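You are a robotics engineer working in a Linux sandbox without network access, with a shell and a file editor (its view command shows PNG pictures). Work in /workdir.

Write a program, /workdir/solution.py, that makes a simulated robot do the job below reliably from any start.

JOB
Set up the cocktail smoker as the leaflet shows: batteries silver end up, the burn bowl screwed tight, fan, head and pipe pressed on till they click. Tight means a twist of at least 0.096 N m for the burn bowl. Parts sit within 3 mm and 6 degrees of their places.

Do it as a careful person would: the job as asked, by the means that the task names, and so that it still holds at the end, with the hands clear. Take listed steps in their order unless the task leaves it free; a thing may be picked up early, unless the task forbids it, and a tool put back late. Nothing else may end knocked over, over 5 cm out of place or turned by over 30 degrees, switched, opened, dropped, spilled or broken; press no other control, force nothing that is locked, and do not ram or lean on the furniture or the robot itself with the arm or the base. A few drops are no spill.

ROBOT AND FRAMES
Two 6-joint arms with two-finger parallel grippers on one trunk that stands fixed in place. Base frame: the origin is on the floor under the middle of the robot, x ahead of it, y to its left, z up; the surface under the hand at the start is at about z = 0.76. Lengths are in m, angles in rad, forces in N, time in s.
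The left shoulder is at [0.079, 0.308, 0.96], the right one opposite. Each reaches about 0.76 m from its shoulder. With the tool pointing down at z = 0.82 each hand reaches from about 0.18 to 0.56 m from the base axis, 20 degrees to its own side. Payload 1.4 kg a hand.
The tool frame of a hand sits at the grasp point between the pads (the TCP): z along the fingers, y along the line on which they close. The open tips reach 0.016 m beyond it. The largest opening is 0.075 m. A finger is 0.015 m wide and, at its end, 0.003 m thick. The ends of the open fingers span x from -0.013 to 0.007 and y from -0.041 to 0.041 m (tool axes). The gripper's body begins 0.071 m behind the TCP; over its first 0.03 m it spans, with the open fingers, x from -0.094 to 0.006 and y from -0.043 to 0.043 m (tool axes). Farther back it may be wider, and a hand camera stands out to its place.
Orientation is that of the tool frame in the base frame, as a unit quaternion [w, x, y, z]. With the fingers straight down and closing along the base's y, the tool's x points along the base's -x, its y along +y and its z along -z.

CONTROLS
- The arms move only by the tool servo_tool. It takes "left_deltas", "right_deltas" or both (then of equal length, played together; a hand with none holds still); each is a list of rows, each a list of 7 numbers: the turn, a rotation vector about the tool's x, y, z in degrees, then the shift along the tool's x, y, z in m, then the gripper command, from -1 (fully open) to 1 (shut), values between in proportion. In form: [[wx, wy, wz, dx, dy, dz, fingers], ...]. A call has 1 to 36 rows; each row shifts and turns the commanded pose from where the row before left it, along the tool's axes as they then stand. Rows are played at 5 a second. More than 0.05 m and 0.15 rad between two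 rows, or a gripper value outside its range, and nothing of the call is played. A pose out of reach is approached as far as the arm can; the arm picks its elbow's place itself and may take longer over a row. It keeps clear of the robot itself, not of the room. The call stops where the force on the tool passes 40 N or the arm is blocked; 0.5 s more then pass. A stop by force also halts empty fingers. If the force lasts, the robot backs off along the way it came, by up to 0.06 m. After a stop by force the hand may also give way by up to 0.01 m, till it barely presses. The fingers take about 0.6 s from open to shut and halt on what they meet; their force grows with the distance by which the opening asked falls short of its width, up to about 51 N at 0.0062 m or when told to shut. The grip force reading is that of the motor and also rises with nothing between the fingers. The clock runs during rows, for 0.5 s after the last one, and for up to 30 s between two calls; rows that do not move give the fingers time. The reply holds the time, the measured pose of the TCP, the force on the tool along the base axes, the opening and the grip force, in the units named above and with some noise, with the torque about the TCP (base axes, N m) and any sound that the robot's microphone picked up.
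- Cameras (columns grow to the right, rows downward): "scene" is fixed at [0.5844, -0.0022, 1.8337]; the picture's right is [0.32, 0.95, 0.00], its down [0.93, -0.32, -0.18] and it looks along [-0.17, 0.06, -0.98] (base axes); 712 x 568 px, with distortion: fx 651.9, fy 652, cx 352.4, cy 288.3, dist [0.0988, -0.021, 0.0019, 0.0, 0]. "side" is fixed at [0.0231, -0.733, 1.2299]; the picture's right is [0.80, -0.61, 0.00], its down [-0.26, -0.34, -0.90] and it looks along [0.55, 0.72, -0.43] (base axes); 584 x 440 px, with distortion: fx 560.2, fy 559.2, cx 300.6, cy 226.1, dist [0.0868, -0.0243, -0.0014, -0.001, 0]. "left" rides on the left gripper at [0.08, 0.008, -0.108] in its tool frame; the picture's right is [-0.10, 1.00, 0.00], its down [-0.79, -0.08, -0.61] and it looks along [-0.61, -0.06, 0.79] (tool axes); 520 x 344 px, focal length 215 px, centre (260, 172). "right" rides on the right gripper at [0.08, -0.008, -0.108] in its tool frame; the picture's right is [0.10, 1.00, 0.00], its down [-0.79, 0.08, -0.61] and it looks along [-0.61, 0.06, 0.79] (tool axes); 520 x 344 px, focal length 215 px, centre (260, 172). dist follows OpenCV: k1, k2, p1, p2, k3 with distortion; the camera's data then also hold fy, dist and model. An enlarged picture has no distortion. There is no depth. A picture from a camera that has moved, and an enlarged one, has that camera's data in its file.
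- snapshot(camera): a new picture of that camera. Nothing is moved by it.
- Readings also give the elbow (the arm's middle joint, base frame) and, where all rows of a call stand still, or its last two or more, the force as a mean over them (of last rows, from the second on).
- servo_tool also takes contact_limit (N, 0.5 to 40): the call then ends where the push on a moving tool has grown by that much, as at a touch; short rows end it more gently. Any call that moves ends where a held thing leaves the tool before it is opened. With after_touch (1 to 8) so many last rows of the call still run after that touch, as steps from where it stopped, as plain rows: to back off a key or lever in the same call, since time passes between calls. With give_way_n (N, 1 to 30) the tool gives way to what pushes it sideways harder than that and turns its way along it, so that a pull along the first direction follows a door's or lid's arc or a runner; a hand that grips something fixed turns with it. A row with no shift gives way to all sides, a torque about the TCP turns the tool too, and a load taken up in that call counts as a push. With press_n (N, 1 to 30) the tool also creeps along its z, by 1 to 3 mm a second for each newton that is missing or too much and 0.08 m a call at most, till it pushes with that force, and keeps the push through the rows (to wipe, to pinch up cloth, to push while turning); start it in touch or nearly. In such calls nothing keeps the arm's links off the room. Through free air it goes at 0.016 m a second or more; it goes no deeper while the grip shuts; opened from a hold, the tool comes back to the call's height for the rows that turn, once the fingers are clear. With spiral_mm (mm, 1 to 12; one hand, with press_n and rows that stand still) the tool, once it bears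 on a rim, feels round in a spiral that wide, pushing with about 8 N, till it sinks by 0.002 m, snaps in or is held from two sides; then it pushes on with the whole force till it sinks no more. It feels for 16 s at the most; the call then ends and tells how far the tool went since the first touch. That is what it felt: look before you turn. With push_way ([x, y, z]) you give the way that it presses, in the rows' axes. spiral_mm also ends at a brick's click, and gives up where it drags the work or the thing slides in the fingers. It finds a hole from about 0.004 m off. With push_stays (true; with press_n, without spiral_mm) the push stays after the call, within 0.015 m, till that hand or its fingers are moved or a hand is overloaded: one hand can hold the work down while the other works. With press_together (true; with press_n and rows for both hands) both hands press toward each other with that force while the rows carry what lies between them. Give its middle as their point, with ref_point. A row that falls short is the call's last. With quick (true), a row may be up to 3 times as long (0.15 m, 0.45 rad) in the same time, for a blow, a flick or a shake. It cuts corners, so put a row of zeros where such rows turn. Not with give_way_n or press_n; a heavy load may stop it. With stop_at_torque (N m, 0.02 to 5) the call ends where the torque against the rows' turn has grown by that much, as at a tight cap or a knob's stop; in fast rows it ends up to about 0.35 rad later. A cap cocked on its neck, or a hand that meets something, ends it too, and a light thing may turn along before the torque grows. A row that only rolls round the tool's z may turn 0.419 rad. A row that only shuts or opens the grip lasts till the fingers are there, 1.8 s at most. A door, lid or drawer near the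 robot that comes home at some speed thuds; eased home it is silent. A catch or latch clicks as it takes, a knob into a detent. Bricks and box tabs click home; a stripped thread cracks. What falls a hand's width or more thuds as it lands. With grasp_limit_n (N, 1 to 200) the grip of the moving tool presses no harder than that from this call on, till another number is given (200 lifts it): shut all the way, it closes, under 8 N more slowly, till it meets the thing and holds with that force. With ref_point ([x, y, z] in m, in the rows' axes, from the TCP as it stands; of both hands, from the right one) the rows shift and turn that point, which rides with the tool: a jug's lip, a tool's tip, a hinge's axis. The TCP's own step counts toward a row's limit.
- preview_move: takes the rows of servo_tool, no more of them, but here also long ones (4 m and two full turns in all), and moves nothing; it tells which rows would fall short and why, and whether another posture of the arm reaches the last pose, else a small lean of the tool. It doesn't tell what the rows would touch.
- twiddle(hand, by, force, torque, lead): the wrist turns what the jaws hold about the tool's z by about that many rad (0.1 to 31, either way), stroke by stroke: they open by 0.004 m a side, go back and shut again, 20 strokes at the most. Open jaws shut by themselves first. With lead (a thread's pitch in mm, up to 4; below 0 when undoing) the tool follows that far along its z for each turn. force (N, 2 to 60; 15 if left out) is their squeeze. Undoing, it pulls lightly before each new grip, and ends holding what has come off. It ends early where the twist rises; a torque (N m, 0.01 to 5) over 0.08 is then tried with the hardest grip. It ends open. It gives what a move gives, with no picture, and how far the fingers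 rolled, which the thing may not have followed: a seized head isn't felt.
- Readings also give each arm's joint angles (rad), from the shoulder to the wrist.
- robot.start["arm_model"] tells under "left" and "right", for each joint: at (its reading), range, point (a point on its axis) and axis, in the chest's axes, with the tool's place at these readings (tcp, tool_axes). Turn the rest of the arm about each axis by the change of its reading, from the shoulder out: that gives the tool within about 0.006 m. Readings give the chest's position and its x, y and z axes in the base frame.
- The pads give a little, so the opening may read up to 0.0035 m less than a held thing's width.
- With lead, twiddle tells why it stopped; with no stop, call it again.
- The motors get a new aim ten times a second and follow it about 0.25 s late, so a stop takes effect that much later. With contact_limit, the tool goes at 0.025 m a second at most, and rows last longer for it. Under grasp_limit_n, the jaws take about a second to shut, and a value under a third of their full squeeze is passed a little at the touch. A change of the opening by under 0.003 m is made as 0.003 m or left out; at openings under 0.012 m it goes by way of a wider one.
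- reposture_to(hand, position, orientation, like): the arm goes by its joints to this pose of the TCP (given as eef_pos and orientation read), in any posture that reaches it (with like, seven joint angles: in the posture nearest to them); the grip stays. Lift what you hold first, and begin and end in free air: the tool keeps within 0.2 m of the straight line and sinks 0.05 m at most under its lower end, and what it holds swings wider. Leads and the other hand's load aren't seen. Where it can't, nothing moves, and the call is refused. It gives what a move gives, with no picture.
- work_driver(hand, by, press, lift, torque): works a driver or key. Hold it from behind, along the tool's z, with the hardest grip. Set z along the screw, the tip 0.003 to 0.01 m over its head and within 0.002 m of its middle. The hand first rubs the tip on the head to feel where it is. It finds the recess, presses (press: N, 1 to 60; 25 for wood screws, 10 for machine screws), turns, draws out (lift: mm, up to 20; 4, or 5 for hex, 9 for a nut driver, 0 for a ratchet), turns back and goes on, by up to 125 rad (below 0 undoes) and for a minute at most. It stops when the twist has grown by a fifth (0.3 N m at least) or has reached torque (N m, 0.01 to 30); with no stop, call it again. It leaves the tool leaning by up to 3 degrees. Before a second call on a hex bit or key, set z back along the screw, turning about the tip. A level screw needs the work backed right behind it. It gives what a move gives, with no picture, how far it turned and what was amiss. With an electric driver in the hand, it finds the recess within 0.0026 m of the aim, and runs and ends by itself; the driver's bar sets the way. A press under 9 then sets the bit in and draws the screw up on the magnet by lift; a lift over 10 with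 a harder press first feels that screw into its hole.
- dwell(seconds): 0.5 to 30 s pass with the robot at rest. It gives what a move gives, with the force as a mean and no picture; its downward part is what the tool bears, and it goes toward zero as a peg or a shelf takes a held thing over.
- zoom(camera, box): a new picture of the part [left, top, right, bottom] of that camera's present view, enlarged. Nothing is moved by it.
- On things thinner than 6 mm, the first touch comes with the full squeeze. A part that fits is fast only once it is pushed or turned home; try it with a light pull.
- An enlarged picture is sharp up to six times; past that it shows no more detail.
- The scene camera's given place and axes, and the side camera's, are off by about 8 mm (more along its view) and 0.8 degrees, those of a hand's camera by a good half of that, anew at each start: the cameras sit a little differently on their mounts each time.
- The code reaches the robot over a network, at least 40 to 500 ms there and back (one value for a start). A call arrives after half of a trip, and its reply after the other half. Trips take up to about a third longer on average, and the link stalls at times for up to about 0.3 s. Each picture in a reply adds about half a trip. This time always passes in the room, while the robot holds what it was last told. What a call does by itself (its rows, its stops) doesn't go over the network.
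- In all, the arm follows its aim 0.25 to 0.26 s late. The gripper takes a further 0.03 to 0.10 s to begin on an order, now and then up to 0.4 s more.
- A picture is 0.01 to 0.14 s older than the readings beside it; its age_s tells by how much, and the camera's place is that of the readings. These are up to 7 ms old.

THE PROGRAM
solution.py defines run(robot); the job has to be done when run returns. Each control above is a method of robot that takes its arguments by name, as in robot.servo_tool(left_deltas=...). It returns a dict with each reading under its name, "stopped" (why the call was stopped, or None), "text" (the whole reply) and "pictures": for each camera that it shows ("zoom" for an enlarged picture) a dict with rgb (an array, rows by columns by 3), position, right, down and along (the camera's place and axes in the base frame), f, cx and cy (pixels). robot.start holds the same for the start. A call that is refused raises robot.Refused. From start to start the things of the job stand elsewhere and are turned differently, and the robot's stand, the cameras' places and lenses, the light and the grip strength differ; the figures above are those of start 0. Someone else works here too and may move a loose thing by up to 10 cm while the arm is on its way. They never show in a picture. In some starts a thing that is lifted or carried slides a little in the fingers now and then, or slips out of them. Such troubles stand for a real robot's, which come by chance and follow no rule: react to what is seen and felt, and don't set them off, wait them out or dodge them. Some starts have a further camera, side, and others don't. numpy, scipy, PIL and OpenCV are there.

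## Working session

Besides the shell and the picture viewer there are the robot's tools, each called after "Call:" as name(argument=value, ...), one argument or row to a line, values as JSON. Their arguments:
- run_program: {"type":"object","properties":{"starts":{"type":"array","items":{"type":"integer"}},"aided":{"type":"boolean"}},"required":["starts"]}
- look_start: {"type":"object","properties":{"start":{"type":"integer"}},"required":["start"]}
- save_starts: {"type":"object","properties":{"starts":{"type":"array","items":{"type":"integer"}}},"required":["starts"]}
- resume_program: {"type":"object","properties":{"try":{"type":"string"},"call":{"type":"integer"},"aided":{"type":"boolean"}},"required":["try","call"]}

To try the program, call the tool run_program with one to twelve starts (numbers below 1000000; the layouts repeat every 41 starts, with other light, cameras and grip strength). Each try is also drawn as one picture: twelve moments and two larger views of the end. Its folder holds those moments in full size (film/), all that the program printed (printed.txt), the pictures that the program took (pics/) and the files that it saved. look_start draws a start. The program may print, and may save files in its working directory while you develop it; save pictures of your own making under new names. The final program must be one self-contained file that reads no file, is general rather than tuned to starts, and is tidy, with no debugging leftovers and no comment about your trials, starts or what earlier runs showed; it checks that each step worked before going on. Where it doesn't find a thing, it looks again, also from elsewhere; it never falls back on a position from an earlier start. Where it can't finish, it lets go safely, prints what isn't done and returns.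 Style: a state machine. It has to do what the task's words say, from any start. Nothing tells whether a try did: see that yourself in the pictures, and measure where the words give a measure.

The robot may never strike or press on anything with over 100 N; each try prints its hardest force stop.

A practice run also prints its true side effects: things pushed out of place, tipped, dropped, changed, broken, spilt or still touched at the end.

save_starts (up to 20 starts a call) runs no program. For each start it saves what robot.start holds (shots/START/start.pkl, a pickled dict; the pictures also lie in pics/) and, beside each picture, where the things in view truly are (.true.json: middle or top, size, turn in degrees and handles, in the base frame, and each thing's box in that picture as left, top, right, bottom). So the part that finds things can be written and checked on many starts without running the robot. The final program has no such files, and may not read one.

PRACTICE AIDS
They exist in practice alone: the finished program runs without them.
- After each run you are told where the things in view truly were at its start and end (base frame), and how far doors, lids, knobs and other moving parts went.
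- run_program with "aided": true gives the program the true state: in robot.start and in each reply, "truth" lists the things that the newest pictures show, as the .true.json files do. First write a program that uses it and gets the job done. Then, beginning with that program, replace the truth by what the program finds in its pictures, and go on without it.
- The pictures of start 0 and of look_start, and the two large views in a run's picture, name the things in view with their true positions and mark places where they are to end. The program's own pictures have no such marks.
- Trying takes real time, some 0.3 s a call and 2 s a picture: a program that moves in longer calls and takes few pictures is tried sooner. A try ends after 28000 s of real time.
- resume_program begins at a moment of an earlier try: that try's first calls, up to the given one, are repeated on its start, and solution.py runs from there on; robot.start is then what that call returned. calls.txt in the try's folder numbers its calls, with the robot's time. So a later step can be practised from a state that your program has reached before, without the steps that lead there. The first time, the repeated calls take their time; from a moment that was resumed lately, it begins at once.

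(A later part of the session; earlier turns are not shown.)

```bash
cd /workdir; python tools/sum.py 049_start{65,66,67,68,69,70,102,103,104,105,106,107} | cut -c1-250; sed -n "/== approach \['glass'\]/,\$p" runs/049_start102/log.txt | cut -c1-170 | head -150
```

```text
# 049_start65
  'first battery' t0 FIND@0 calibrate FIND@64 a@103 (right 5.8 (5 40) (43 40))  0.85 0.88 g c align x3 0.83/2(0.3 0.4 40.8) i p r check 0.69/2(0.5 -0.1 -0.4)
  'second battery' t198 a@156 (right 5.5 (5 35) (32 35))  0.85 0.88 g c align x2 0.81/2(0.6 0.0 40.2) i p r check 0.72/2(0.5 -0.4 -0.5)
  'fan' t259 a@202 (right 4.7 (12 35) (22 35))  0.88 0.81 g c align x3 0.64/2(0.1 -0.0 16.1) i p !['heard: snap'] r check 0.84/2(-0.1 -0.1 -1.3)
  'head' t323 a@254 (right 5.7 (27 40) (12 40))  0.79 0.79 0.81 g c align x3 0.68/2(-0.2 0.0 13.8) i 0.64/2(0.1 0.3 4.0) p !['heard: snap'] r check 0.75/2(0.1 -0.2 -1.1)
  'bowl' t395 a@316 (right 3.3 (-10 35) (32 35))  0.92 0.82 g c align x3 0.79/2(-0.5 0.6 17.5) i thread 0.69/2(0.2 0.7 3.0) sssssssss T T T r check 0.69/2(-0.2 -0.1 0.1)
  'pellet' t626 a@424 (right 4.6 (5 35) (32 35))  0.92 0.95 g c align x3 0.86/2(-0.2 -0.7 20.8) i p r check 0.78/2(-0.1 -0.6 0.2)
  'glass' t694 a@476 (left 2.3 (-0 20) (-18 20))  0.86 0.86 g c align x2 0.69/2(0.5 -0.2 13.1) i r check 0.71/2(-0.0 -0.7 -0.3)
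  'ice' t752 a@519 (left 2.6 (10 20) (-18 20))  0.92 0.93 g c align x3 0.83/2(-0.4 -0.1 6.2) i r check 0.68/2(-0.7 0.3 -38.7)
  'dome' t808 a@566 (left 2.9 (-0 30) (-18 30))  0.87 0.77 g c align x3 0.65/2(-0.2 -0.2 14.6) i r check 0.70/2(1.6 -1.3 -0.1)
  'pipe' t873 a@616 (right 11.5 (-10 52) (3 50)) (relay ([19.   -3.83 78.71]) (-60 50)) 0.82 0.81 0.89 g hand_over 0.80 0.85 c align x4 0.75/2(0.0 -0.0 24.1) i p !['heard: snap'] r check 0.77/2(-1.8 0.4 0.6)
   t986 FINISH@688 B:
# 049_start66
  'first battery' t0 FIND@0 calibrate FIND@64 a@93 (right 4.7 (5 30) (39 30))  0.80 0.83 g c align x2 0.85/2(-0.5 0.6 41.6) i p r check 0.74/2(0.1 0.1 -0.4)
  'second battery' t192 a@139 (right 5.2 (5 30) (19 30))  0.87 0.81 g c align x3 0.82/2(-0.1 0.5 40.1) i p r check 0.69/2(0.2 0.4 -0.4)
  'fan' t276 a@199 (right 3.8 (36 25) (19 25))  0.90 0.82 g c align x3 0.69/2(-0.3 0.6 17.1) i p !['heard: snap'] r check 0.82/2(-0.2 -0.2 -1.3)
  'head' t354 a@256 (right 4.5 (7 30) (29 30))  0.80 0.79 0.84 g c align x2 0.68/2(0.2 0.0 13.5) i p !['heard: snap'] r check 0.63/2(-0.0 0.5 0.1)
  'bowl' t412 a@301 (right 2.6 (10 25) (29 25))  0.90 0.86 g c align x3 0.68/2(0.5 0.3 15.7) i thread 0.77/2(0.3 0.2 3.0) sssssssss T T T r check 0.75/2(-0.4 -0.2 -0.2)
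  'pellet' t645 a@412 (right 4.2 (5 30) (29 30))  0.93 0.92 g c align x3 0.84/2(0.1 0.1 21.5) i p r check 0.95/2(-0.5 0.1 0.2)
  'glass' t713 a@464 (left 2.7 (-0 25) (-21 25))  0.89 0.87 g c align x2 0.70/2(0.1 -0.1 14.7) i r check 0.75/2(0.3 -0.6 -0.1)
  'ice' t764 a@504 (left 3.1 (10 25) (-21 25))  0.94 0.91 g c align x2 0.76/2(-0.0 -0.8 7.2) i r check 0.67/2(0.5 1.1 -38.8)
  'dome' t819 a@546 (left 3.3 (-0 35) (-21 35))  0.83 0.82 g c align unsettled x5 0.70/2(-2.1 0.6 14.4) i r check 0.73/2(1.1 -2.1 0.2)
  'pipe' t936 a@624 (right 15.5 (-23 80) (-1 50)) (relay ([19.   -3.83 78.71]) (-75 80)) 0.86 0.77 0.91 g hand_over 0.86 0.86 c align x2 0.78/2(0.4 0.1 26.3) i 0.80/2(-0.5 0.7 13.9) p !['heard: snap'] r check 0.77/2(-0.3 0.7 0.3)
   t1049 FINISH@691 B:
# 049_start67
  'first battery' t0 FIND@0 calibrate FIND@64 a@83 (right 5.3 (23 35) (44 35))  0.84 0.88 g c align x3 0.86/2(0.3 -0.2 40.2) i p r check 0.81/2(-0.2 0.2 -0.3)
  'second battery' t183 a@138 (right 5.2 (23 30) (24 30))  0.84 0.87 g c align MOVED[-3.6 -0.1 -0.1|-1.0 -3.2 -0.5] x3 0.83/2(-0.5 -0.1 40.2) i p r check 0.74/2(0.8 0.2 -0.2)
  'fan' t240 a@189 (right 4.3 (44 30) (24 30))  0.91 0.83 g c align x3 0.67/2(-0.4 -0.2 16.2) i p !['heard: snap'] r check 0.80/2(-0.1 -0.2 -1.3)
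  'head' t310 a@244 (right 5.0 (25 35) (24 35))  0.89 0.89 0.91 g c align x3 0.66/2(-0.2 0.4 14.1) i 0.65/2(0.1 0.5 4.1) align x2 0.66/2(-0.2 0.3 13.9) i p !['heard: snap'] r check 0.74/2(0.2 -0.1 -0.4)
  'bowl' t390 a@321 (right 2.9 (-10 30) (34 30))  0.92 0.86 g c align x2 0.75/2(0.4 -0.4 14.7) i thread 0.75/2(0.1 0.7 3.1) sssssssss T T T r check 0.69/2(-0.2 -0.6 0.1)
  'pellet' t601 a@419 (right 4.2 (3 30) (34 30))  0.92 0.89 g c align x3 0.71/2(0.0 0.0 21.7) i p r check 0.59/2(2.5 -4.9 2.9) a@472 (right 4.6 (36 30) (34 30))  0.87 a@475 (right 4.9 (17 40) (34 30))  0.96 a@477 (right 4.2 (30 54) (34 30))  0.95 0.9
  'glass' t746 a@537 (left 1.8 (-0 15) (-16 15))  0.28 LOST@539 FIND@539 a@550 (left 1.8 (-0 15) (-16 15))  0.82 0.86 g c align x2 0.69/2(-0.3 -0.1 13.3) i r check 0.75/2(0.0 -0.5 -0.3)
  'ice' t815 a@591 (left 2.2 (-10 15) (-16 15))  0.93 0.96 g c align x2 0.85/2(-0.2 0.1 5.7) i r check 0.76/2(0.4 1.1 -39.0)
  'dome' t860 a@631 (left 2.5 (-0 25) (-16 25))  0.80 0.78 g c align MOVED[0.5 1.0 -0.1|-0.0 1.5 -6.2] unsettled x4 0.66/2(0.0 -0.5 15.1) i r check 0.70/2(-0.4 -1.3 0.3)
  'pipe' t934 a@691 (right 11.3 (-13 52) (4 50)) (relay ([19.   -3.83 78.71]) (-60 50)) 0.89 0.81 0.87 g hand_over 0.79 0.83 c align MOVED[-0.5 2.0 1.3|4.1 -1.3 -2.1] x3 0.75/2(-0.8 -0.3 23.8) i p !['heard: snap'] r check 0.74/2(-0.4 0.7 0.2)
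   t1043 FINISH@760 B:
# 049_start68
  'first battery' t0 FIND@0 calibrate FIND@64 a@83 (right 4.6 (1 25) (33 25))  0.72 0.83 g c align x3 0.77/2(0.4 0.4 38.3) i p r check 0.77/2(0.4 -0.8 -0.3)
  'second battery' t189 a@135 (right 4.8 (1 25) (13 25))  0.82 0.87 g c align x2 0.82/2(0.2 -0.0 39.9) i p r check 0.79/2(0.0 0.1 -0.5)
  'fan' t262 a@182 (right 3.5 (50 20) (13 20))  0.90 0.80 g c align x3 0.67/2(0.3 0.2 16.2) i p !['heard: snap'] r check 0.79/2(-0.2 -0.1 -1.2)
  'head' t349 a@240 (right 4.0 (15 25) (22 25))  0.85 0.85 0.84 g c align x2 0.65/2(0.5 0.2 10.3) i 0.60/2(0.1 0.2 4.7) p !['heard: snap'] r check 0.70/2(0.4 0.0 -0.3)
  'bowl' t433 a@298 (right 2.4 (-10 25) (22 25))  0.88 0.86 g c align x3 0.69/2(-0.1 0.3 15.6) i thread 0.76/2(0.3 0.8 3.0) sssssssss T T T r check 0.71/2(-0.4 0.6 -0.7)
  'pellet' t706 a@416 (right 3.8 (1 25) (23 25))  0.89 0.90 g c align B:right/0.012/0.53 MOVED[-0.1 -0.5 0.7|-0.6 -2.8 -4.4] x3 0.78/2(0.5 -0.3 20.5) i p r check 0.82/2(0.1 0.7 0.4)
  'glass' t787 a@468 (left 3.1 (-20 30) (-27 30))  0.89 0.89 g c align x2 0.68/2(0.6 -0.3 14.4) i r check 0.71/2(-0.1 -0.7 -0.4)
  'ice' t851 a@510 (left 3.5 (0 30) (-27 30))  0.88 0.92 g c align x2 0.87/2(0.4 -0.6 7.2) i r check 0.70/2(0.4 -1.6 -38.9)
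  'dome' t902 a@548 (left 3.7 (0 40) (-27 40))  0.86 0.78 g c align x3 0.66/2(0.4 -0.7 14.7) i r check 0.67/2(-0.4 -1.4 -0.5)
  'pipe' t972 a@596 (right 15.3 (-21 80) (-7 50)) (relay ([19.   -3.83 78.71]) (-75 80)) 0.77 0.73 0.88 g hand_over 0.79 0.78 c align x2 0.63/2(-0.4 -0.4 21.4) i 0.74/2(-0.4 -1.0 12.3) p !['heard: snap'] r check 0.76/2(-0.6 1.0 -0.1)
   t1120 FINISH@672 B:
# 049_start69
  'first battery' t0 FIND@0 calibrate FIND@64 a@93 (right 4.5 (10 25) (27 25))  0.83 0.82 g c align x3 0.75/2(-0.1 -0.1 40.0) i p r check 0.77/2(0.4 -0.5 -0.4)
  'second battery' t195 a@150 (right 4.8 (10 25) (17 25))  0.83 0.84 g c align x2 0.83/2(0.6 -0.1 38.9) i p r check 0.83/2(0.2 0.2 -0.5)
  'fan' t246 a@193 (right 3.4 (7 20) (17 20))  0.86 0.79 g c align x2 0.65/2(-0.6 -0.4 17.0) i p !['heard: snap'] r check 0.67/2(-0.4 0.2 -1.2)
  'head' t304 a@239 (right 4.1 (25 25) (27 25))  0.85 0.86 0.85 g c align x4 0.64/2(0.2 -0.1 14.4) i 0.61/2(0.1 -0.9 4.2) align x4 0.67/2(0.8 0.6 11.9) i 0.60/2(0.2 0.4 4.7) p !['heard: snap'] r check 0.70/2(0.1 0.1 -0.9)
  'bowl' t418 a@347 (right 2.5 (-10 25) (27 25))  0.89 0.84 g c align x3 0.68/2(-0.1 -0.5 16.3) i thread 0.79/2(-0.2 0.4 3.3) sssssssss T T T r check 0.65/2(-1.0 1.1 -0.8)
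  'pellet' t639 a@452 (right 3.8 (10 25) (27 25))  0.88 0.91 g c align x3 0.72/2(0.2 0.4 22.3) i p r check 0.77/2(0.2 0.2 -0.7)
  'glass' t699 a@502 (left 2.3 (0 20) (-23 20))  0.88 0.85 g c align x2 0.67/2(-0.8 -0.0 13.8) i r check 0.70/2(-0.0 -0.7 -0.3)
  'ice' t752 a@543 (left 2.9 (10 20) (-23 20))  0.89 0.91 g c align x2 0.83/2(0.5 -0.4 6.9) i r check 0.75/2(0.8 0.9 -38.9)
  'dome' t804 a@584 (left 2.9 (-0 30) (-23 30))  0.84 0.81 g c align MOVED[1.1 0.3 0.9|1.6 4.9 2.5] x5 0.70/2(0.8 -2.1 13.3) i r check 0.68/2(-0.2 -0.5 0.3)
  'pipe' t880 a@647 (right 11.4 (-23 52) (-3 50)) (relay ([19.   -3.83 78.71]) (-60 50)) 0.85 0.84 0.86 g hand_over 0.88 0.83 c align x2 0.74/2(-0.1 -0.2 23.5) i p !['heard: snap'] r check 0.80/2(-0.6 2.2 -0.4)
   t997 FINISH@711 B:
# 049_start70
  'first battery' t0 FIND@0 calibrate FIND@64 a@93 (right 5.3 (12 35) (38 35))  0.87 0.84 g c align x2 0.82/2(-0.3 0.5 39.9) i p r check 0.73/2(-0.1 0.2 -0.3)
  'second battery' t182 a@141 (right 5.4 (-8 30) (17 30))  0.83 0.85 g c align x3 0.81/2(-0.1 -0.5 38.5) i p r check 0.75/2(0.4 -0.0 -0.3)
  'fan' t237 a@191 (right 4.3 (18 30) (17 30))  0.88 0.77 g c align x3 0.66/2(0.5 -0.5 16.3) i p !['heard: snap'] r check 0.81/2(-0.1 -0.2 -1.2)
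  'head' t300 a@244 (right 5.0 (19 35) (17 35))  0.89 0.88 0.89 g c align x3 0.63/2(-0.9 -0.2 13.3) i 0.63/2(0.1 0.4 4.3) p !['heard: snap'] r check 0.66/2(0.3 -0.0 -0.2)
  'bowl' t372 a@308 (right 2.9 (-10 30) (27 30))  0.87 0.83 g LOST@318 FIND@319 a@330 (right 2.9 (-10 30) (27 30))  0.92 0.86 0.83 g c align x3 0.67/2(-0.5 0.1 15.7) i thread 0.67/2(0.2 0.2 3.0) sssssssss T T T r check 0.74/2(-0.2 -0.4 0.1)
  'pellet' t649 a@444 (right 4.6 (-8 35) (27 35))  0.92 0.93 g c align x3 0.86/2(-0.7 -0.1 21.3) i p r check 0.84/2(-0.0 0.2 0.3)
  'glass' t733 a@503 (left 2.7 (0 25) (-23 25))  0.90 0.89 g c align x2 0.74/2(0.1 -0.4 12.6) i r check 0.77/2(0.3 -0.5 -0.2)
  'ice' t781 a@544 (left 3.1 (10 25) (-23 25))  0.94 0.92 g c align x2 0.86/2(-0.3 -0.9 7.0) i r check 0.75/2(0.4 1.3 -38.9)
  'dome' t830 a@585 (left 3.3 (-0 35) (-23 35))  0.85 0.80 g c align x3 0.65/2(-0.3 0.3 13.5) i r check 0.73/2(-0.9 -1.4 -0.0)
  'pipe' t887 a@633 (right 12.6 (-4 50) (-3 50)) (relay ([19.   -3.83 78.71]) (-45 69)) 0.85 0.75 0.80 g hand_over 0.78 0.78 c align x2 0.81/2(0.2 0.4 25.5) i p !['heard: snap'] r check 0.79/2(-1.1 -1.0 0.1)
   t989 FINISH@694 B:
# 049_start102
  'first battery' t0 FIND@0 calibrate FIND@64 a@83 (right 4.7 (-1 30) (36 30))  0.72 0.69 g c align x3 0.77/2(-0.6 -0.1 40.1) i p r check 0.64/2(0.4 -0.0 -0.3)
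  'second battery' t192 a@140 (right 4.8 (-1 25) (16 25))  0.85 0.84 g c align x3 0.80/2(0.6 -0.3 40.0) i p r check 0.74/2(0.3 -0.2 -0.5)
  'fan' t254 a@191 (right 3.8 (15 25) (56 25))  0.87 0.82 g c align x4 0.67/2(-0.6 0.3 16.8) i p !['heard: snap'] r check 0.74/2(-0.5 0.1 -0.9)
  'head' t346 a@258 (right 4.5 (13 30) (26 30))  0.87 0.86 0.88 g c align x3 0.67/2(0.1 0.3 14.4) i 0.64/2(0.2 0.0 4.2) p r check 0.70/2(0.2 -0.1 0.5) POKE@322 !['heard: snap'] check 0.74/2(0.1 -0.2 -1.2)
  'bowl' t456 a@345 (right 2.4 (-10 25) (25 25))  0.82 0.81 g c align x3 0.74/2(0.8 0.3 14.6) i thread 0.74/2(0.2 0.3 2.9) sssssssss T s T T T r check 0.68/2(-0.5 -0.1 -0.1)
  'pellet' t752 a@478 (right 3.7 (-1 25) (26 25))  0.86 0.90 g c align x3 0.84/2(0.8 0.3 20.8) i p r check 0.89/2(-0.5 -0.8 0.1)
  'glass' t827 a@533 (left 2.7 (-0 25) (-24 25))  0.86 0.88 g c LOST@546 FIND@547 a@608 (left inf (-44 87) (0 0))  LOST@608 FIND@608 a@669 (left inf (-44 87) (0 0))  LOST@669 FIND@669 a@750 (left inf (-76 87) (0 0))  LOST@750 FIND@750 a@821 (left inf
# 049_start103
  'first battery' t0 FIND@0 calibrate FIND@64 a@83 (right 5.8 (16 40) (44 40))  0.84 0.87 g c align x3 0.80/2(0.3 0.5 39.4) i p r check 0.72/2(-0.1 0.1 -0.2)
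  'second battery' t214 a@135 (right 5.6 (16 35) (34 35))  0.87 0.89 g c align x3 0.80/2(0.5 0.3 39.4) i p r check 0.71/2(0.2 0.5 -0.5)
  'fan' t288 a@184 (right 4.8 (45 35) (24 35))  0.90 0.82 g c align x3 0.65/2(-0.1 0.7 17.9) i 0.70/2(0.4 1.2 7.9) align x3 0.67/2(0.1 0.4 17.0) i p !['heard: snap'] r check 0.84/2(-0.1 -0.2 -1.2)
  'head' t411 a@268 (right 5.6 (33 40) (13 40))  0.78 0.78 0.81 g c align x2 0.68/2(-0.2 0.4 12.4) i 0.65/2(0.0 0.1 4.4) p !['heard: snap'] r check 0.69/2(0.1 -0.3 -0.5)
  'bowl' t489 a@321 (right 3.3 (-10 35) (33 35))  0.89 0.87 g c align x3 0.80/2(0.5 0.1 16.2) i thread 0.67/2(0.2 1.1 3.2) sssssssss T T T r check 0.74/2(-0.0 -0.2 -0.3)
  'pellet' t756 a@431 (right 4.7 (-4 35) (33 35))  0.97 0.94 g c align x2 0.93/2(-0.2 -0.6 20.7) i p r check 0.80/2(0.6 -0.4 -0.1)
  'glass' t823 a@473 (left 2.3 (-20 20) (-17 20))  0.87 0.88 g c align x3 0.65/2(-0.0 0.5 14.1) i r check 0.68/2(0.3 -0.6 -0.4)
  'ice' t910 a@527 (left 2.6 (10 20) (-16 20))  0.89 0.89 g c align x2 0.82/2(0.2 -0.4 5.9) i r check 0.73/2(1.4 -0.7 -39.1)
  'dome' t970 a@566 (left 3.9 (10 40) (-16 40))  0.83 0.81 g c align x4 0.71/2(0.2 -0.1 14.6) i r check 0.76/2(0.2 -0.5 -0.3)
  'pipe' t1057 a@620 (right 15.0 (23 33) (4 40)) (relay ([19.   -3.21 79.33]) (-29 48)) 0.62 0.88 0.88 g hand_over 0.75 0.77 c align MOVED[0.1 1.4 1.2|-1.8 -4.1 1.5] unsettled x3 0.72/2(-0.6 0.3 25.7) i p !['heard: snap'] r check 0.73/2(-0.4 0.6 0.1)
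   t1207 FINISH@693 B:
# 049_start104
  'first battery' t0 FIND@0 calibrate FIND@64 a@83 (right 4.3 (-4 25) (34 25))  0.83 0.80 g c align x4 0.77/2(0.3 -0.3 39.8) i p r check 0.81/2(0.2 -0.2 -0.3)
  'second battery' t219 a@145 (right 4.8 (-4 25) (14 25))  0.83 0.82 g c align x4 0.76/2(0.6 0.1 38.6) i p r check 0.78/2(0.2 -0.4 -0.3)
  'fan' t309 a@208 (right 3.3 (-3 20) (54 20))  0.85 0.83 g c align x3 0.65/2(0.4 -0.3 16.3) i p !['heard: snap'] r check 0.64/2(-0.6 0.3 -1.0)
  'head' t371 a@256 (right 4.0 (11 25) (14 25))  0.88 0.87 0.92 g c align x3 0.66/2(-0.5 -0.3 13.0) i p !['heard: snap'] r check 0.72/2(0.2 0.0 -0.7)
  'bowl' t435 a@306 (right 2.0 (-30 20) (14 20))  0.86 0.81 g c align x3 0.63/2(-0.2 -0.6 15.2) i thread 0.65/2(0.4 0.8 2.7) sssssssss T T T r check 0.64/2(-1.1 1.3 -1.2)
  'pellet' t673 a@413 (right 3.8 (-4 25) (14 25))  0.92 0.92 g c align x3 0.70/2(-0.5 -0.1 20.4) i p r check 0.74/2(0.8 -0.5 -0.6)
  'glass' t745 a@465 (left 3.6 (-0 35) (-26 35))  0.88 0.87 g c align x3 0.69/2(0.0 -0.1 13.7) i r check 0.74/2(-0.5 -0.5 -0.2)
  'ice' t822 a@517 (left 4.0 (0 35) (-26 35))  0.91 0.87 g c align x2 0.83/2(0.4 0.1 7.1) i r check 0.70/2(0.9 1.3 -39.1)
  'dome' t878 a@558 (left 4.6 (0 50) (-26 50))  0.80 0.84 g c align MOVED[1.0 1.6 1.5|-2.2 5.4 -0.8] x2 0.59/2(0.4 0.5 12.9) i r check 0.69/2(0.6 -1.7 0.3)
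  'pipe' t938 a@599 (right 14.2 (-13 40) (-5 60)) (relay ([19.   -4.33 78.  ]) (-24 49)) 0.77 0.80 0.86 g hand_over 0.67 0.69 c align x3 0.73/2(-0.3 -0.5 24.7) i p !['heard: snap'] r check 0.76/2(1.1 1.7 -1.9)
   t1059 FINISH@668 B:
# 049_start105
  'first battery' t0 FIND@0 calibrate FIND@64 a@93 (right 4.7 (2 30) (34 30))  0.75 0.82 g c align x3 0.86/2(0.0 -0.3 40.3) i p r check 0.79/2(-0.0 -0.1 -0.4)
  'second battery' t228 a@149 (right 4.8 (2 25) (14 25))  0.82 0.87 g c align x3 0.84/2(0.4 -0.1 40.6) i p r check 0.86/2(0.2 0.0 -0.5)
  'fan' t299 a@201 (right 3.5 (13 20) (14 20))  0.87 0.83 g c align x2 0.67/2(0.1 -0.8 15.6) i p !['heard: snap'] r check 0.78/2(-0.2 0.0 -1.1)
  'head' t369 a@248 (right 4.3 (35 25) (24 25))  0.88 0.89 0.85 g LOST@258 FIND@259 a@280 (right 4.4 (42 25) (24 25))  0.88 0.91 0.89 g c LOST@293 FIND@294 a@315 (right 4.9 (84 25) (24 25))  0.75 0.73 0.74 g c align x3 0.67/2(0.5 0.2 11.6) i 0.60/2(0
  'bowl' t712 a@447 (right 2.4 (-10 25) (24 25))  0.89 0.89 g c align x3 0.62/2(-0.5 0.2 16.2) i thread 0.59/2(1.9 2.2 1.9) sssssssss T T T r check 0.63/2(0.0 0.2 0.1)
  'pellet' t979 a@561 (right 3.8 (-18 25) (24 25))  0.94 0.92 g c align MOVED[0.8 -0.5 0.3|-1.1 2.0 5.3] x3 0.79/2(-0.3 0.3 20.9) i p r check 0.79/2(-0.5 1.0 -0.3)
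  'glass' t1047 a@611 (left 3.1 (0 30) (-26 30))  0.94 0.94 g c align x3 0.64/2(-0.4 0.5 14.1) i r check 0.75/2(-0.1 -0.7 -0.2)
  'ice' t1115 a@660 (left 3.5 (-0 30) (-26 30))  0.91 0.88 g c align MOVED[-0.3 -7.3 -0.7|3.4 0.4 -0.2] x3 0.73/2(-0.5 -0.5 6.0) i r check 0.71/2(-1.1 -1.0 -39.1)
  'dome' t1186 a@710 (left 3.7 (0 40) (-25 40))  0.81 0.81 g c LOST@721 FIND@722 a@733 (left 3.8 (0 40) (-25 40))  0.86 0.85 0.89 g c align x4 0.69/2(-0.1 1.0 14.0) i r check 0.74/2(-0.3 -1.5 0.7)
  'pipe' t1318 a@794 (right 13.9 (-22 41) (-5 60)) (relay ([19.   -4.33 78.  ]) (-60 60)) 0.65 a@796 (right 20.0 (-45 49) (-5 70)) (relay ([19.   -4.7  77.21]) (-99 36)) 0.80 a@798 (right 14.0 (-24 42) (-5 60)) (relay ([19.   -4.33 78.  ]) (-60 60)) 
   t1464 FINISH@864 B:
# 049_start106
  'first battery' t0 FIND@0 calibrate FIND@64 a@93 (right 5.8 (7 40) (44 40))  0.88 0.91 g c align x4 0.78/2(0.2 0.2 39.2) i p r check 0.72/2(-0.7 0.6 -0.3)
  'second battery' t291 a@159 (right 5.5 (7 35) (34 35))  0.89 0.87 g c align x3 0.81/2(-0.2 -0.0 39.5) i p r check 0.69/2(-0.1 -0.0 -0.3)
  'fan' t378 a@211 (right 4.7 (14 35) (24 35))  0.81 0.76 g c align x3 0.64/2(0.3 0.0 16.6) i p !['heard: snap'] r check 0.80/2(-0.1 -0.2 -1.2)
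  'head' t474 a@266 (right 5.6 (28 40) (14 40))  0.25 0.27 LOST@269 FIND@269 a@280 (left 5.1 (-30 35) (-46 35))  0.87 0.87 0.91 g c align B:right/0.012/0.00 B:right/0.11/0.00 MOVED[0.7 -1.0 -1.1|-1.8 -1.3 -6.0] x3 0.72/1(0.5 0.2 13.0) i p !['heard: s
  'bowl' t614 a@345 (right 3.3 (-10 35) (25 35))  0.86 0.84 g c align x3 0.69/2(0.3 -0.1 17.1) i thread 0.73/2(-0.0 1.0 3.6) ssssssssss T T T r check 0.79/2(0.1 0.3 -0.4)
  'pellet' t899 a@457 (right 4.6 (7 35) (34 35))  0.90 0.97 g c align x3 0.81/2(-0.1 0.6 21.1) i p r check 0.90/2(-0.2 0.5 -0.1)
  'glass' t989 a@509 (left 2.3 (-0 20) (-16 20))  0.85 0.85 g c align x2 0.60/2(-0.5 -0.3 11.9) i r check 0.58/2(0.6 -0.8 -0.4)
  'ice' t1053 a@548 (left 2.6 (10 20) (-16 20))  0.95 0.91 g c align x2 0.76/2(-0.7 0.5 7.8) i r check 0.69/2(0.1 1.7 -39.0)
  'dome' t1123 a@589 (left 2.9 (-0 30) (-16 30))  0.87 0.77 g c align x3 0.69/2(-0.2 0.2 12.4) i r check 0.68/2(-1.1 -0.7 -0.2)
  'pipe' t1194 a@634 (right 10.8 (-6 61) (5 40)) (relay ([19.   -3.21 79.33]) (-60 70)) 0.73 0.77 0.83 g hand_over 0.82 0.82 c align x3 0.72/2(0.4 -0.1 23.7) i p align MOVED[-4.7 2.3 1.8|-1.2 -5.8 1.6] x2 0.74/2(-0.0 0.6 26.5) i p !['heard: snap'] r 
   t1401 FINISH@736 B:
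# 049_start107
  'first battery' t0 FIND@0 calibrate FIND@64 a@83 (right 4.7 (5 30) (39 30))  0.80 0.82 g c align x2 0.78/2(0.3 -0.4 42.6) i p r check 0.67/2(0.2 -0.2 -0.2)
  'second battery' t182 a@131 (right 5.1 (5 25) (19 25))  0.87 0.83 g c align x3 0.81/2(0.4 -0.2 38.8) i p r check 0.74/2(0.4 -0.1 -0.5)
  'fan' t250 a@185 (right 3.8 (36 25) (19 25))  0.87 0.79 g c align x3 0.65/2(0.7 0.1 17.9) i p !['heard: snap'] r check 0.72/2(-0.2 -0.1 -1.1)
  'head' t321 a@240 (right 4.5 (7 30) (29 30))  0.84 0.81 0.78 g c align x3 0.68/2(0.3 -0.1 13.5) i p r check 0.73/2(0.2 0.1 0.7) POKE@295 !['heard: snap'] check 0.71/2(0.2 -0.0 -1.0)
  'bowl' t423 a@318 (right 2.6 (10 25) (29 25))  0.89 0.84 g c align x3 0.64/2(-0.0 -0.9 15.2) i thread 0.64/2(1.1 1.4 2.3) sssssssss T s T T T r check 0.64/2(-1.5 0.8 -1.3)
  'pellet' t686 a@442 (right 4.2 (5 30) (29 30))  0.92 0.93 g c align x3 0.70/2(0.3 -0.2 21.5) i p r check 0.85/2(-0.4 -0.6 0.6)
  'glass' t750 a@494 (left 2.7 (0 25) (-21 25))  0.89 0.88 g c align x2 0.73/2(0.0 -0.1 13.5) i r check 0.73/2(0.1 -0.6 -0.3)
  'ice' t804 a@536 (left 3.1 (10 25) (-21 25))  0.87 0.89 g c align x2 0.85/2(0.6 0.9 8.1) i r check 0.75/2(-0.2 -0.7 -39.2)
  'dome' t858 a@578 (left 3.3 (-0 35) (-21 35))  0.85 0.77 g c align MOVED[1.0 -0.4 1.4|3.9 5.7 2.4] x5 0.69/2(0.6 0.0 14.4) i r check 0.70/2(-0.5 -1.1 -0.1)
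  'pipe' t949 a@647 (right 15.6 (-23 80) (-0 50)) (relay ([19.   -3.83 78.71]) (-75 80)) 0.80 0.77 0.92 g hand_over 0.79 0.81 c align x2 0.73/2(0.0 -0.2 23.9) i p !['heard: snap'] r check 0.74/2(-0.6 0.4 -0.1)
   t1072 FINISH@714 B:
== approach ['glass'] t 826.7 real 1957 call 533
  plan ('left', '2.7', '(-0 25)', '(-24 25)') None
  locate glass 0.86 140 moved [-0.2 -0.5 0.0 deg | 1.8 3.8 -3.6 mm] 1
  locate glass 0.88 140 moved [0.0 -0.4 0.0 deg | -0.4 0.0 0.3 mm] 1
== grasp ['glass'] t 835.7 real 1968 call 537
  settle True [0.24 0.71 0.84]
  grip (0, 20) 56.6 20.2
== carry ['glass'] t 852.4 real 1991 call 544
== lost ['glass'] t 859.4 real 2006 call 546
== find ['glass'] t 861.2 real 2008 call 547
  spot (1, 1, 2, 0.42) 0.36 141 [605.27 196.78 759.5 ] -0
  spot (360, 12, 2, 0.6) 0.58 94 [ 235.23 -348.11  759.78] 22
  spot (1, 1, 2, 0.42) 0.41 140 [587.56 -25.26 778.78] 0
  spot (360, 12, 2, 0.6) 0.57 44 [ 675.05 -392.37  759.33] -64
  spot (1, 1, 2, 0.42) 0.38 122 [ 650.23 -328.66  761.05] -0
  spot (360, 12, 2, 0.6) 0.61 70 [ 669.84 -269.9   760.89] 97
  spot (1, 1, 2, 0.42) 0.39 142 [ 267.34 -195.01  760.47] 0
  spot (360, 12, 2, 0.6) 0.57 94 [606.98 196.95 760.09] -3
  spot (1, 1, 2, 0.42) 0.37 132 [ 635.35 -262.83  760.44] -0
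  spot (360, 12, 2, 0.6) 0.67 61 [741.16 273.42 761.04] 136
  spot (1, 1, 2, 0.42) 0.31 76 [618.32 -26.96 778.99] 0
  spot (360, 12, 2, 0.6) 0.59 95 [605.75 206.27 756.91] -2
== approach ['glass'] t 909.0 real 2112 call 608
  plan ('left', 'inf', '(-44 87)', '(0 0)') None
== lost ['glass'] t 909.0 real 2114 call 608
== find ['glass'] t 909.0 real 2114 call 608
  spot (1, 1, 2, 0.42) 0.36 141 [605.22 196.67 759.59] -0
  spot (360, 12, 2, 0.6) 0.54 50 [ 654.59 -394.31  760.37] -82
  spot (1, 1, 2, 0.42) 0.41 140 [588.12 -25.85 778.61] -0
  spot (360, 12, 2, 0.6) 0.56 36 [ 682.42 -403.33  760.87] -61
  spot (1, 1, 2, 0.42) 0.36 126 [ 598.14 -139.02  778.23] 0
  spot (360, 12, 2, 0.6) 0.60 56 [ 691.04 -267.81  758.82] 96
  spot (1, 1, 2, 0.42) 0.39 142 [ 269.53 -195.59  760.71] -0
  spot (360, 12, 2, 0.6) 0.59 93 [ 239.72 -301.15  759.46] 3
  spot (1, 1, 2, 0.42) 0.37 70 [741.14 275.02 761.09] -0
  spot (360, 12, 2, 0.6) 0.67 61 [744.77 277.91 759.63] 136
  spot (1, 1, 2, 0.42) 0.32 69 [619.49 -27.   778.25] -0
  spot (360, 12, 2, 0.6) 0.57 95 [606.07 206.17 757.21] -2
== approach ['glass'] t 959.9 real 2224 call 669
  plan ('left', 'inf', '(-44 87)', '(0 0)') None
== lost ['glass'] t 959.9 real 2225 call 669
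== find ['glass'] t 959.9 real 2225 call 669
  spot (1, 1, 2, 0.42) 0.35 109 [ 638.13 -262.26  760.02] -0
  spot (360, 12, 2, 0.6) 0.57 93 [ 250.97 -339.41  759.79] 24
  spot (1, 1, 2, 0.42) 0.40 140 [587.22 -25.08 778.73] 0
  spot (360, 12, 2, 0.6) 0.56 39 [ 680.42 -401.26  760.49] -61
  spot (1, 1, 2, 0.42) 0.36 130 [ 641.19 -329.41  760.18] 0
  spot (360, 12, 2, 0.6) 0.59 55 [ 692.94 -267.58  758.6 ] 96
  spot (1, 1, 2, 0.42) 0.39 142 [ 269.26 -195.15  761.23] -0
  spot (360, 12, 2, 0.6) 0.58 93 [ 239.38 -301.5   760.6 ] 3
  spot (1, 1, 2, 0.42) 0.37 133 [ 633.03 -262.85  759.29] 0
  spot (360, 12, 2, 0.6) 0.58 93 [287.69 129.12 760.55] -13
  spot (1, 1, 2, 0.42) 0.34 73 [619.27 -27.32 778.97] -0
  spot (360, 12, 2, 0.6) 0.58 95 [606.09 206.93 756.88] -2
  spot (1, 1, 2, 0.42) 0.39 122 [ 650.46 -275.24  759.09] 0
  spot (360, 12, 2, 0.6) 0.61 61 [ 674.98 -268.43  759.66] 104
  spot (1, 1, 2, 0.42) 0.37 118 [ 515.84 -171.17  759.48] -0
  spot (360, 12, 2, 0.6) 0.57 57 [607.03 -38.18 779.01] -135
== approach ['glass'] t 1023.5 real 2365 call 750
  plan ('left', 'inf', '(-76 87)', '(0 0)') None
== lost ['glass'] t 1023.5 real 2366 call 750
== find ['glass'] t 1023.5 real 2366 call 750
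  spot (1, 1, 2, 0.42) 0.36 107 [ 638.34 -262.35  760.04] -0
  spot (360, 12, 2, 0.6) 0.58 94 [ 235.33 -348.4   759.81] 22
  spot (1, 1, 2, 0.42) 0.40 140 [587.84 -25.13 778.74] -0
  spot (360, 12, 2, 0.6) 0.56 34 [ 681.41 -402.2   760.96] -58
  spot (1, 1, 2, 0.42) 0.36 131 [ 640.66 -328.5   759.08] 0
  spot (360, 12, 2, 0.6) 0.61 81 [ 660.91 -270.64  760.53] 96
  spot (1, 1, 2, 0.42) 0.39 142 [ 267.27 -194.54  759.75] 0
  spot (360, 12, 2, 0.6) 0.56 94 [606.65 196.79 759.91] -3
  spot (1, 1, 2, 0.42) 0.36 117 [ 538.55 -161.14  759.99] -0
  spot (360, 12, 2, 0.6) 0.61 61 [724.48 256.47 759.95] 137
  spot (1, 1, 2, 0.42) 0.31 76 [620.07 -27.6  777.85] -0
  spot (360, 12, 2, 0.6) 0.58 95 [606.25 206.5  757.22] -2
  spot (1, 1, 2, 0.42) 0.38 142 [ 588.25 -145.13  779.01] 0
  spot (360, 12, 2, 0.6) 0.59 63 [ 674.98 -269.17  760.29] 103
== approach ['glass'] t 1080.9 real 2486 call 821
  plan ('left', 'inf', '(-84 87)', '(0 0)') None
== lost ['glass'] t 1080.9 real 2488 call 821
== find ['glass'] t 1080.9 real 2488 call 821
  spot (1, 1, 2, 0.42) 0.37 141 [605.3  196.82 759.71] -0
  spot (360, 12, 2, 0.6) 0.58 94 [ 235.22 -348.22  759.86] 22
  spot (1, 1, 2, 0.42) 0.40 140 [588.9  -26.3  778.56] -0
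  spot (360, 12, 2, 0.6) 0.59 39 [ 671.56 -380.14  760.38] -149
  spot (1, 1, 2, 0.42) 0.36 118 [ 640.84 -321.51  760.1 ] 0
  spot (360, 12, 2, 0.6) 0.55 85 [ 558.42 -320.5   759.79] -92
  spot (1, 1, 2, 0.42) 0.39 142 [ 270.44 -194.27  761.42] -0
  spot (360, 12, 2, 0.6) 0.59 93 [ 240.38 -300.65  760.57] 3
  spot (1, 1, 2, 0.42) 0.37 131 [ 634.69 -260.45  760.33] 0
  spot (360, 12, 2, 0.6) 0.59 92 [276.62  76.94 760.27] -13
  spot (1, 1, 2, 0.42) 0.34 71 [618.27 -29.05 778.74] 0
  spot (360, 12, 2, 0.6) 0.59 95 [605.58 205.78 756.87] -2
  spot (1, 1, 2, 0.42) 0.38 142 [ 588.61 -144.81  778.31] 0
  spot (360, 12, 2, 0.6) 0.58 86 [ 524.53 -304.9   760.21] 104
  spot (1, 1, 2, 0.42) 0.37 142 [573.23 -15.66 778.16] 0
  spot (360, 12, 2, 0.6) 0.56 56 [607.21 -38.4  779.19] -135
  spot (1, 1, 2, 0.42) 0.39 126 [ 632.79 -270.62  760.96] -0
  spot (360, 12, 2, 0.6) 0.58 74 [ 625.43 -439.4   759.01] -101
== find ['glass'] t 1150.2 real 2627 call 912
  spot (1, 1, 2, 0.42) 0.35 141 [605.23 197.18 759.57] -0
  spot (360, 12, 2, 0.6) 0.58 93 [ 250.8  -339.11  759.86] 24
  spot (1, 1, 2, 0.42) 0.40 140 [587.5  -25.08 779.34] -0
  spot (360, 12, 2, 0.6) 0.56 38 [ 682.11 -404.1   760.33] -61
  spot (1, 1, 2, 0.42) 0.37 122 [ 648.83 -327.82  760.48] 0
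  spot (360, 12, 2, 0.6) 0.60 67 [ 672.09 -269.26  759.99] 96
  spot (1, 1, 2, 0.42) 0.39 142 [ 269.93 -191.74  761.54] -0
  spot (360, 12, 2, 0.6) 0.59 93 [ 240.18 -299.74  760.38] 3
  spot (1, 1, 2, 0.42) 0.38 134 [ 629.96 -262.18  758.81] 0
  spot (360, 12, 2, 0.6) 0.62 61 [747.06 278.23 761.33] 136
  spot (1, 1, 2, 0.42) 0.34 71 [618.55 -28.77 779.46] -0
  spot (360, 12, 2, 0.6) 0.59 95 [605.96 205.58 756.81] -2
  spot (1, 1, 2, 0.42) 0.37 142 [ 588.01 -145.93  779.34] -0
  spot (360, 12, 2, 0.6) 0.58 63 [ 676.45 -269.84  759.28] 102
== approach ['glass'] t 1205.3 real 2731 call 983
  plan ('left', 'inf', '(-44 87)', '(0 0)') None
== lost ['glass'] t 1205.3 real 2732 call 983
== find ['glass'] t 1205.3 real 2732 call 983
  spot (1, 1, 2, 0.42) 0.35 109 [ 639.19 -263.88  760.36] 0
  spot (360, 12, 2, 0.6) 0.58 94 [ 235.16 -348.05  759.7 ] 22
  spot (1, 1, 2, 0.42) 0.40 138 [588.92 -26.64 778.61] -0
  spot (360, 12, 2, 0.6) 0.56 35 [ 683.45 -405.92  760.42] -61
  spot (1, 1, 2, 0.42) 0.37 122 [ 649.73 -328.7   760.82] 0
  spot (360, 12, 2, 0.6) 0.59 54 [ 695.08 -267.37  758.59] 95
  spot (1, 1, 2, 0.42) 0.38 142 [ 270.58 -187.13  760.09] 0
  spot (360, 12, 2, 0.6) 0.56 94 [606.69 196.33 760.07] -3
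  spot (1, 1, 2, 0.42) 0.38 134 [ 631.36 -262.68  760.5 ] 0
  spot (360, 12, 2, 0.6) 0.59 94 [277.65  76.74 759.28] -12
  spot (1, 1, 2, 0.42) 0.32 71 [619.7  -27.27 778.23] -0
  spot (360, 12, 2, 0.6) 0.52 94 [599.6  207.77 760.07] -7
  spot (1, 1, 2, 0.42) 0.38 142 [ 588.85 -144.89  778.61] 0
  spot (360, 12, 2, 0.6) 0.62 64 [ 674.28 -268.6   760.38] 104
== approach ['glass'] t 1260.2 real 2839 call 1054
  plan ('left', 'inf', '(-76 87)', '(0 0)') None
== lost ['glass'] t 1260.2 real 2840 call 1054
== find ['glass'] t 1260.2 real 2840 call 1054
  spot (1, 1, 2, 0.42) 0.35 107 [ 637.93 -262.73  760.24] 0
  spot (360, 12, 2, 0.6) 0.58 94 [ 235.24 -348.24  759.94] 22
  spot (1, 1, 2, 0.42) 0.41 139 [588.54 -25.38 778.59] 0
  spot (360, 12, 2, 0.6) 0.65 92 [616.76 -43.93 778.43] -135
  spot (1, 1, 2, 0.42) 0.38 126 [ 647.37 -329.99  760.58] -0
  spot (360, 12, 2, 0.6) 0.61 60 [ 689.07 -269.05  759.38] 96
  spot (1, 1, 2, 0.42) 0.39 142 [ 266.8  -195.41  759.65] 0
  spot (360, 12, 2, 0.6) 0.59 93 [ 240.07 -300.25  760.47] 3
  spot (1, 1, 2, 0.42) 0.36 70 [738.59 272.22 761.79] 0
  spot (360, 12, 2, 0.6) 0.61 59 [718.35 249.47 761.8 ] 137
  spot (1, 1, 2, 0.42) 0.32 73 [619.2  -27.82 777.71] 0
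  spot (360, 12, 2, 0.6) 0.57 95 [606.2  205.7  757.01] -2
  spot (1, 1, 2, 0.42) 0.39 142 [ 590.04 -144.08  777.49] 0
  spot (360, 12, 2, 0.6) 0.61 64 [ 676.39 -268.36  759.03] 103
== approach ['glass'] t 1314.4 real 2948 call 1125
```

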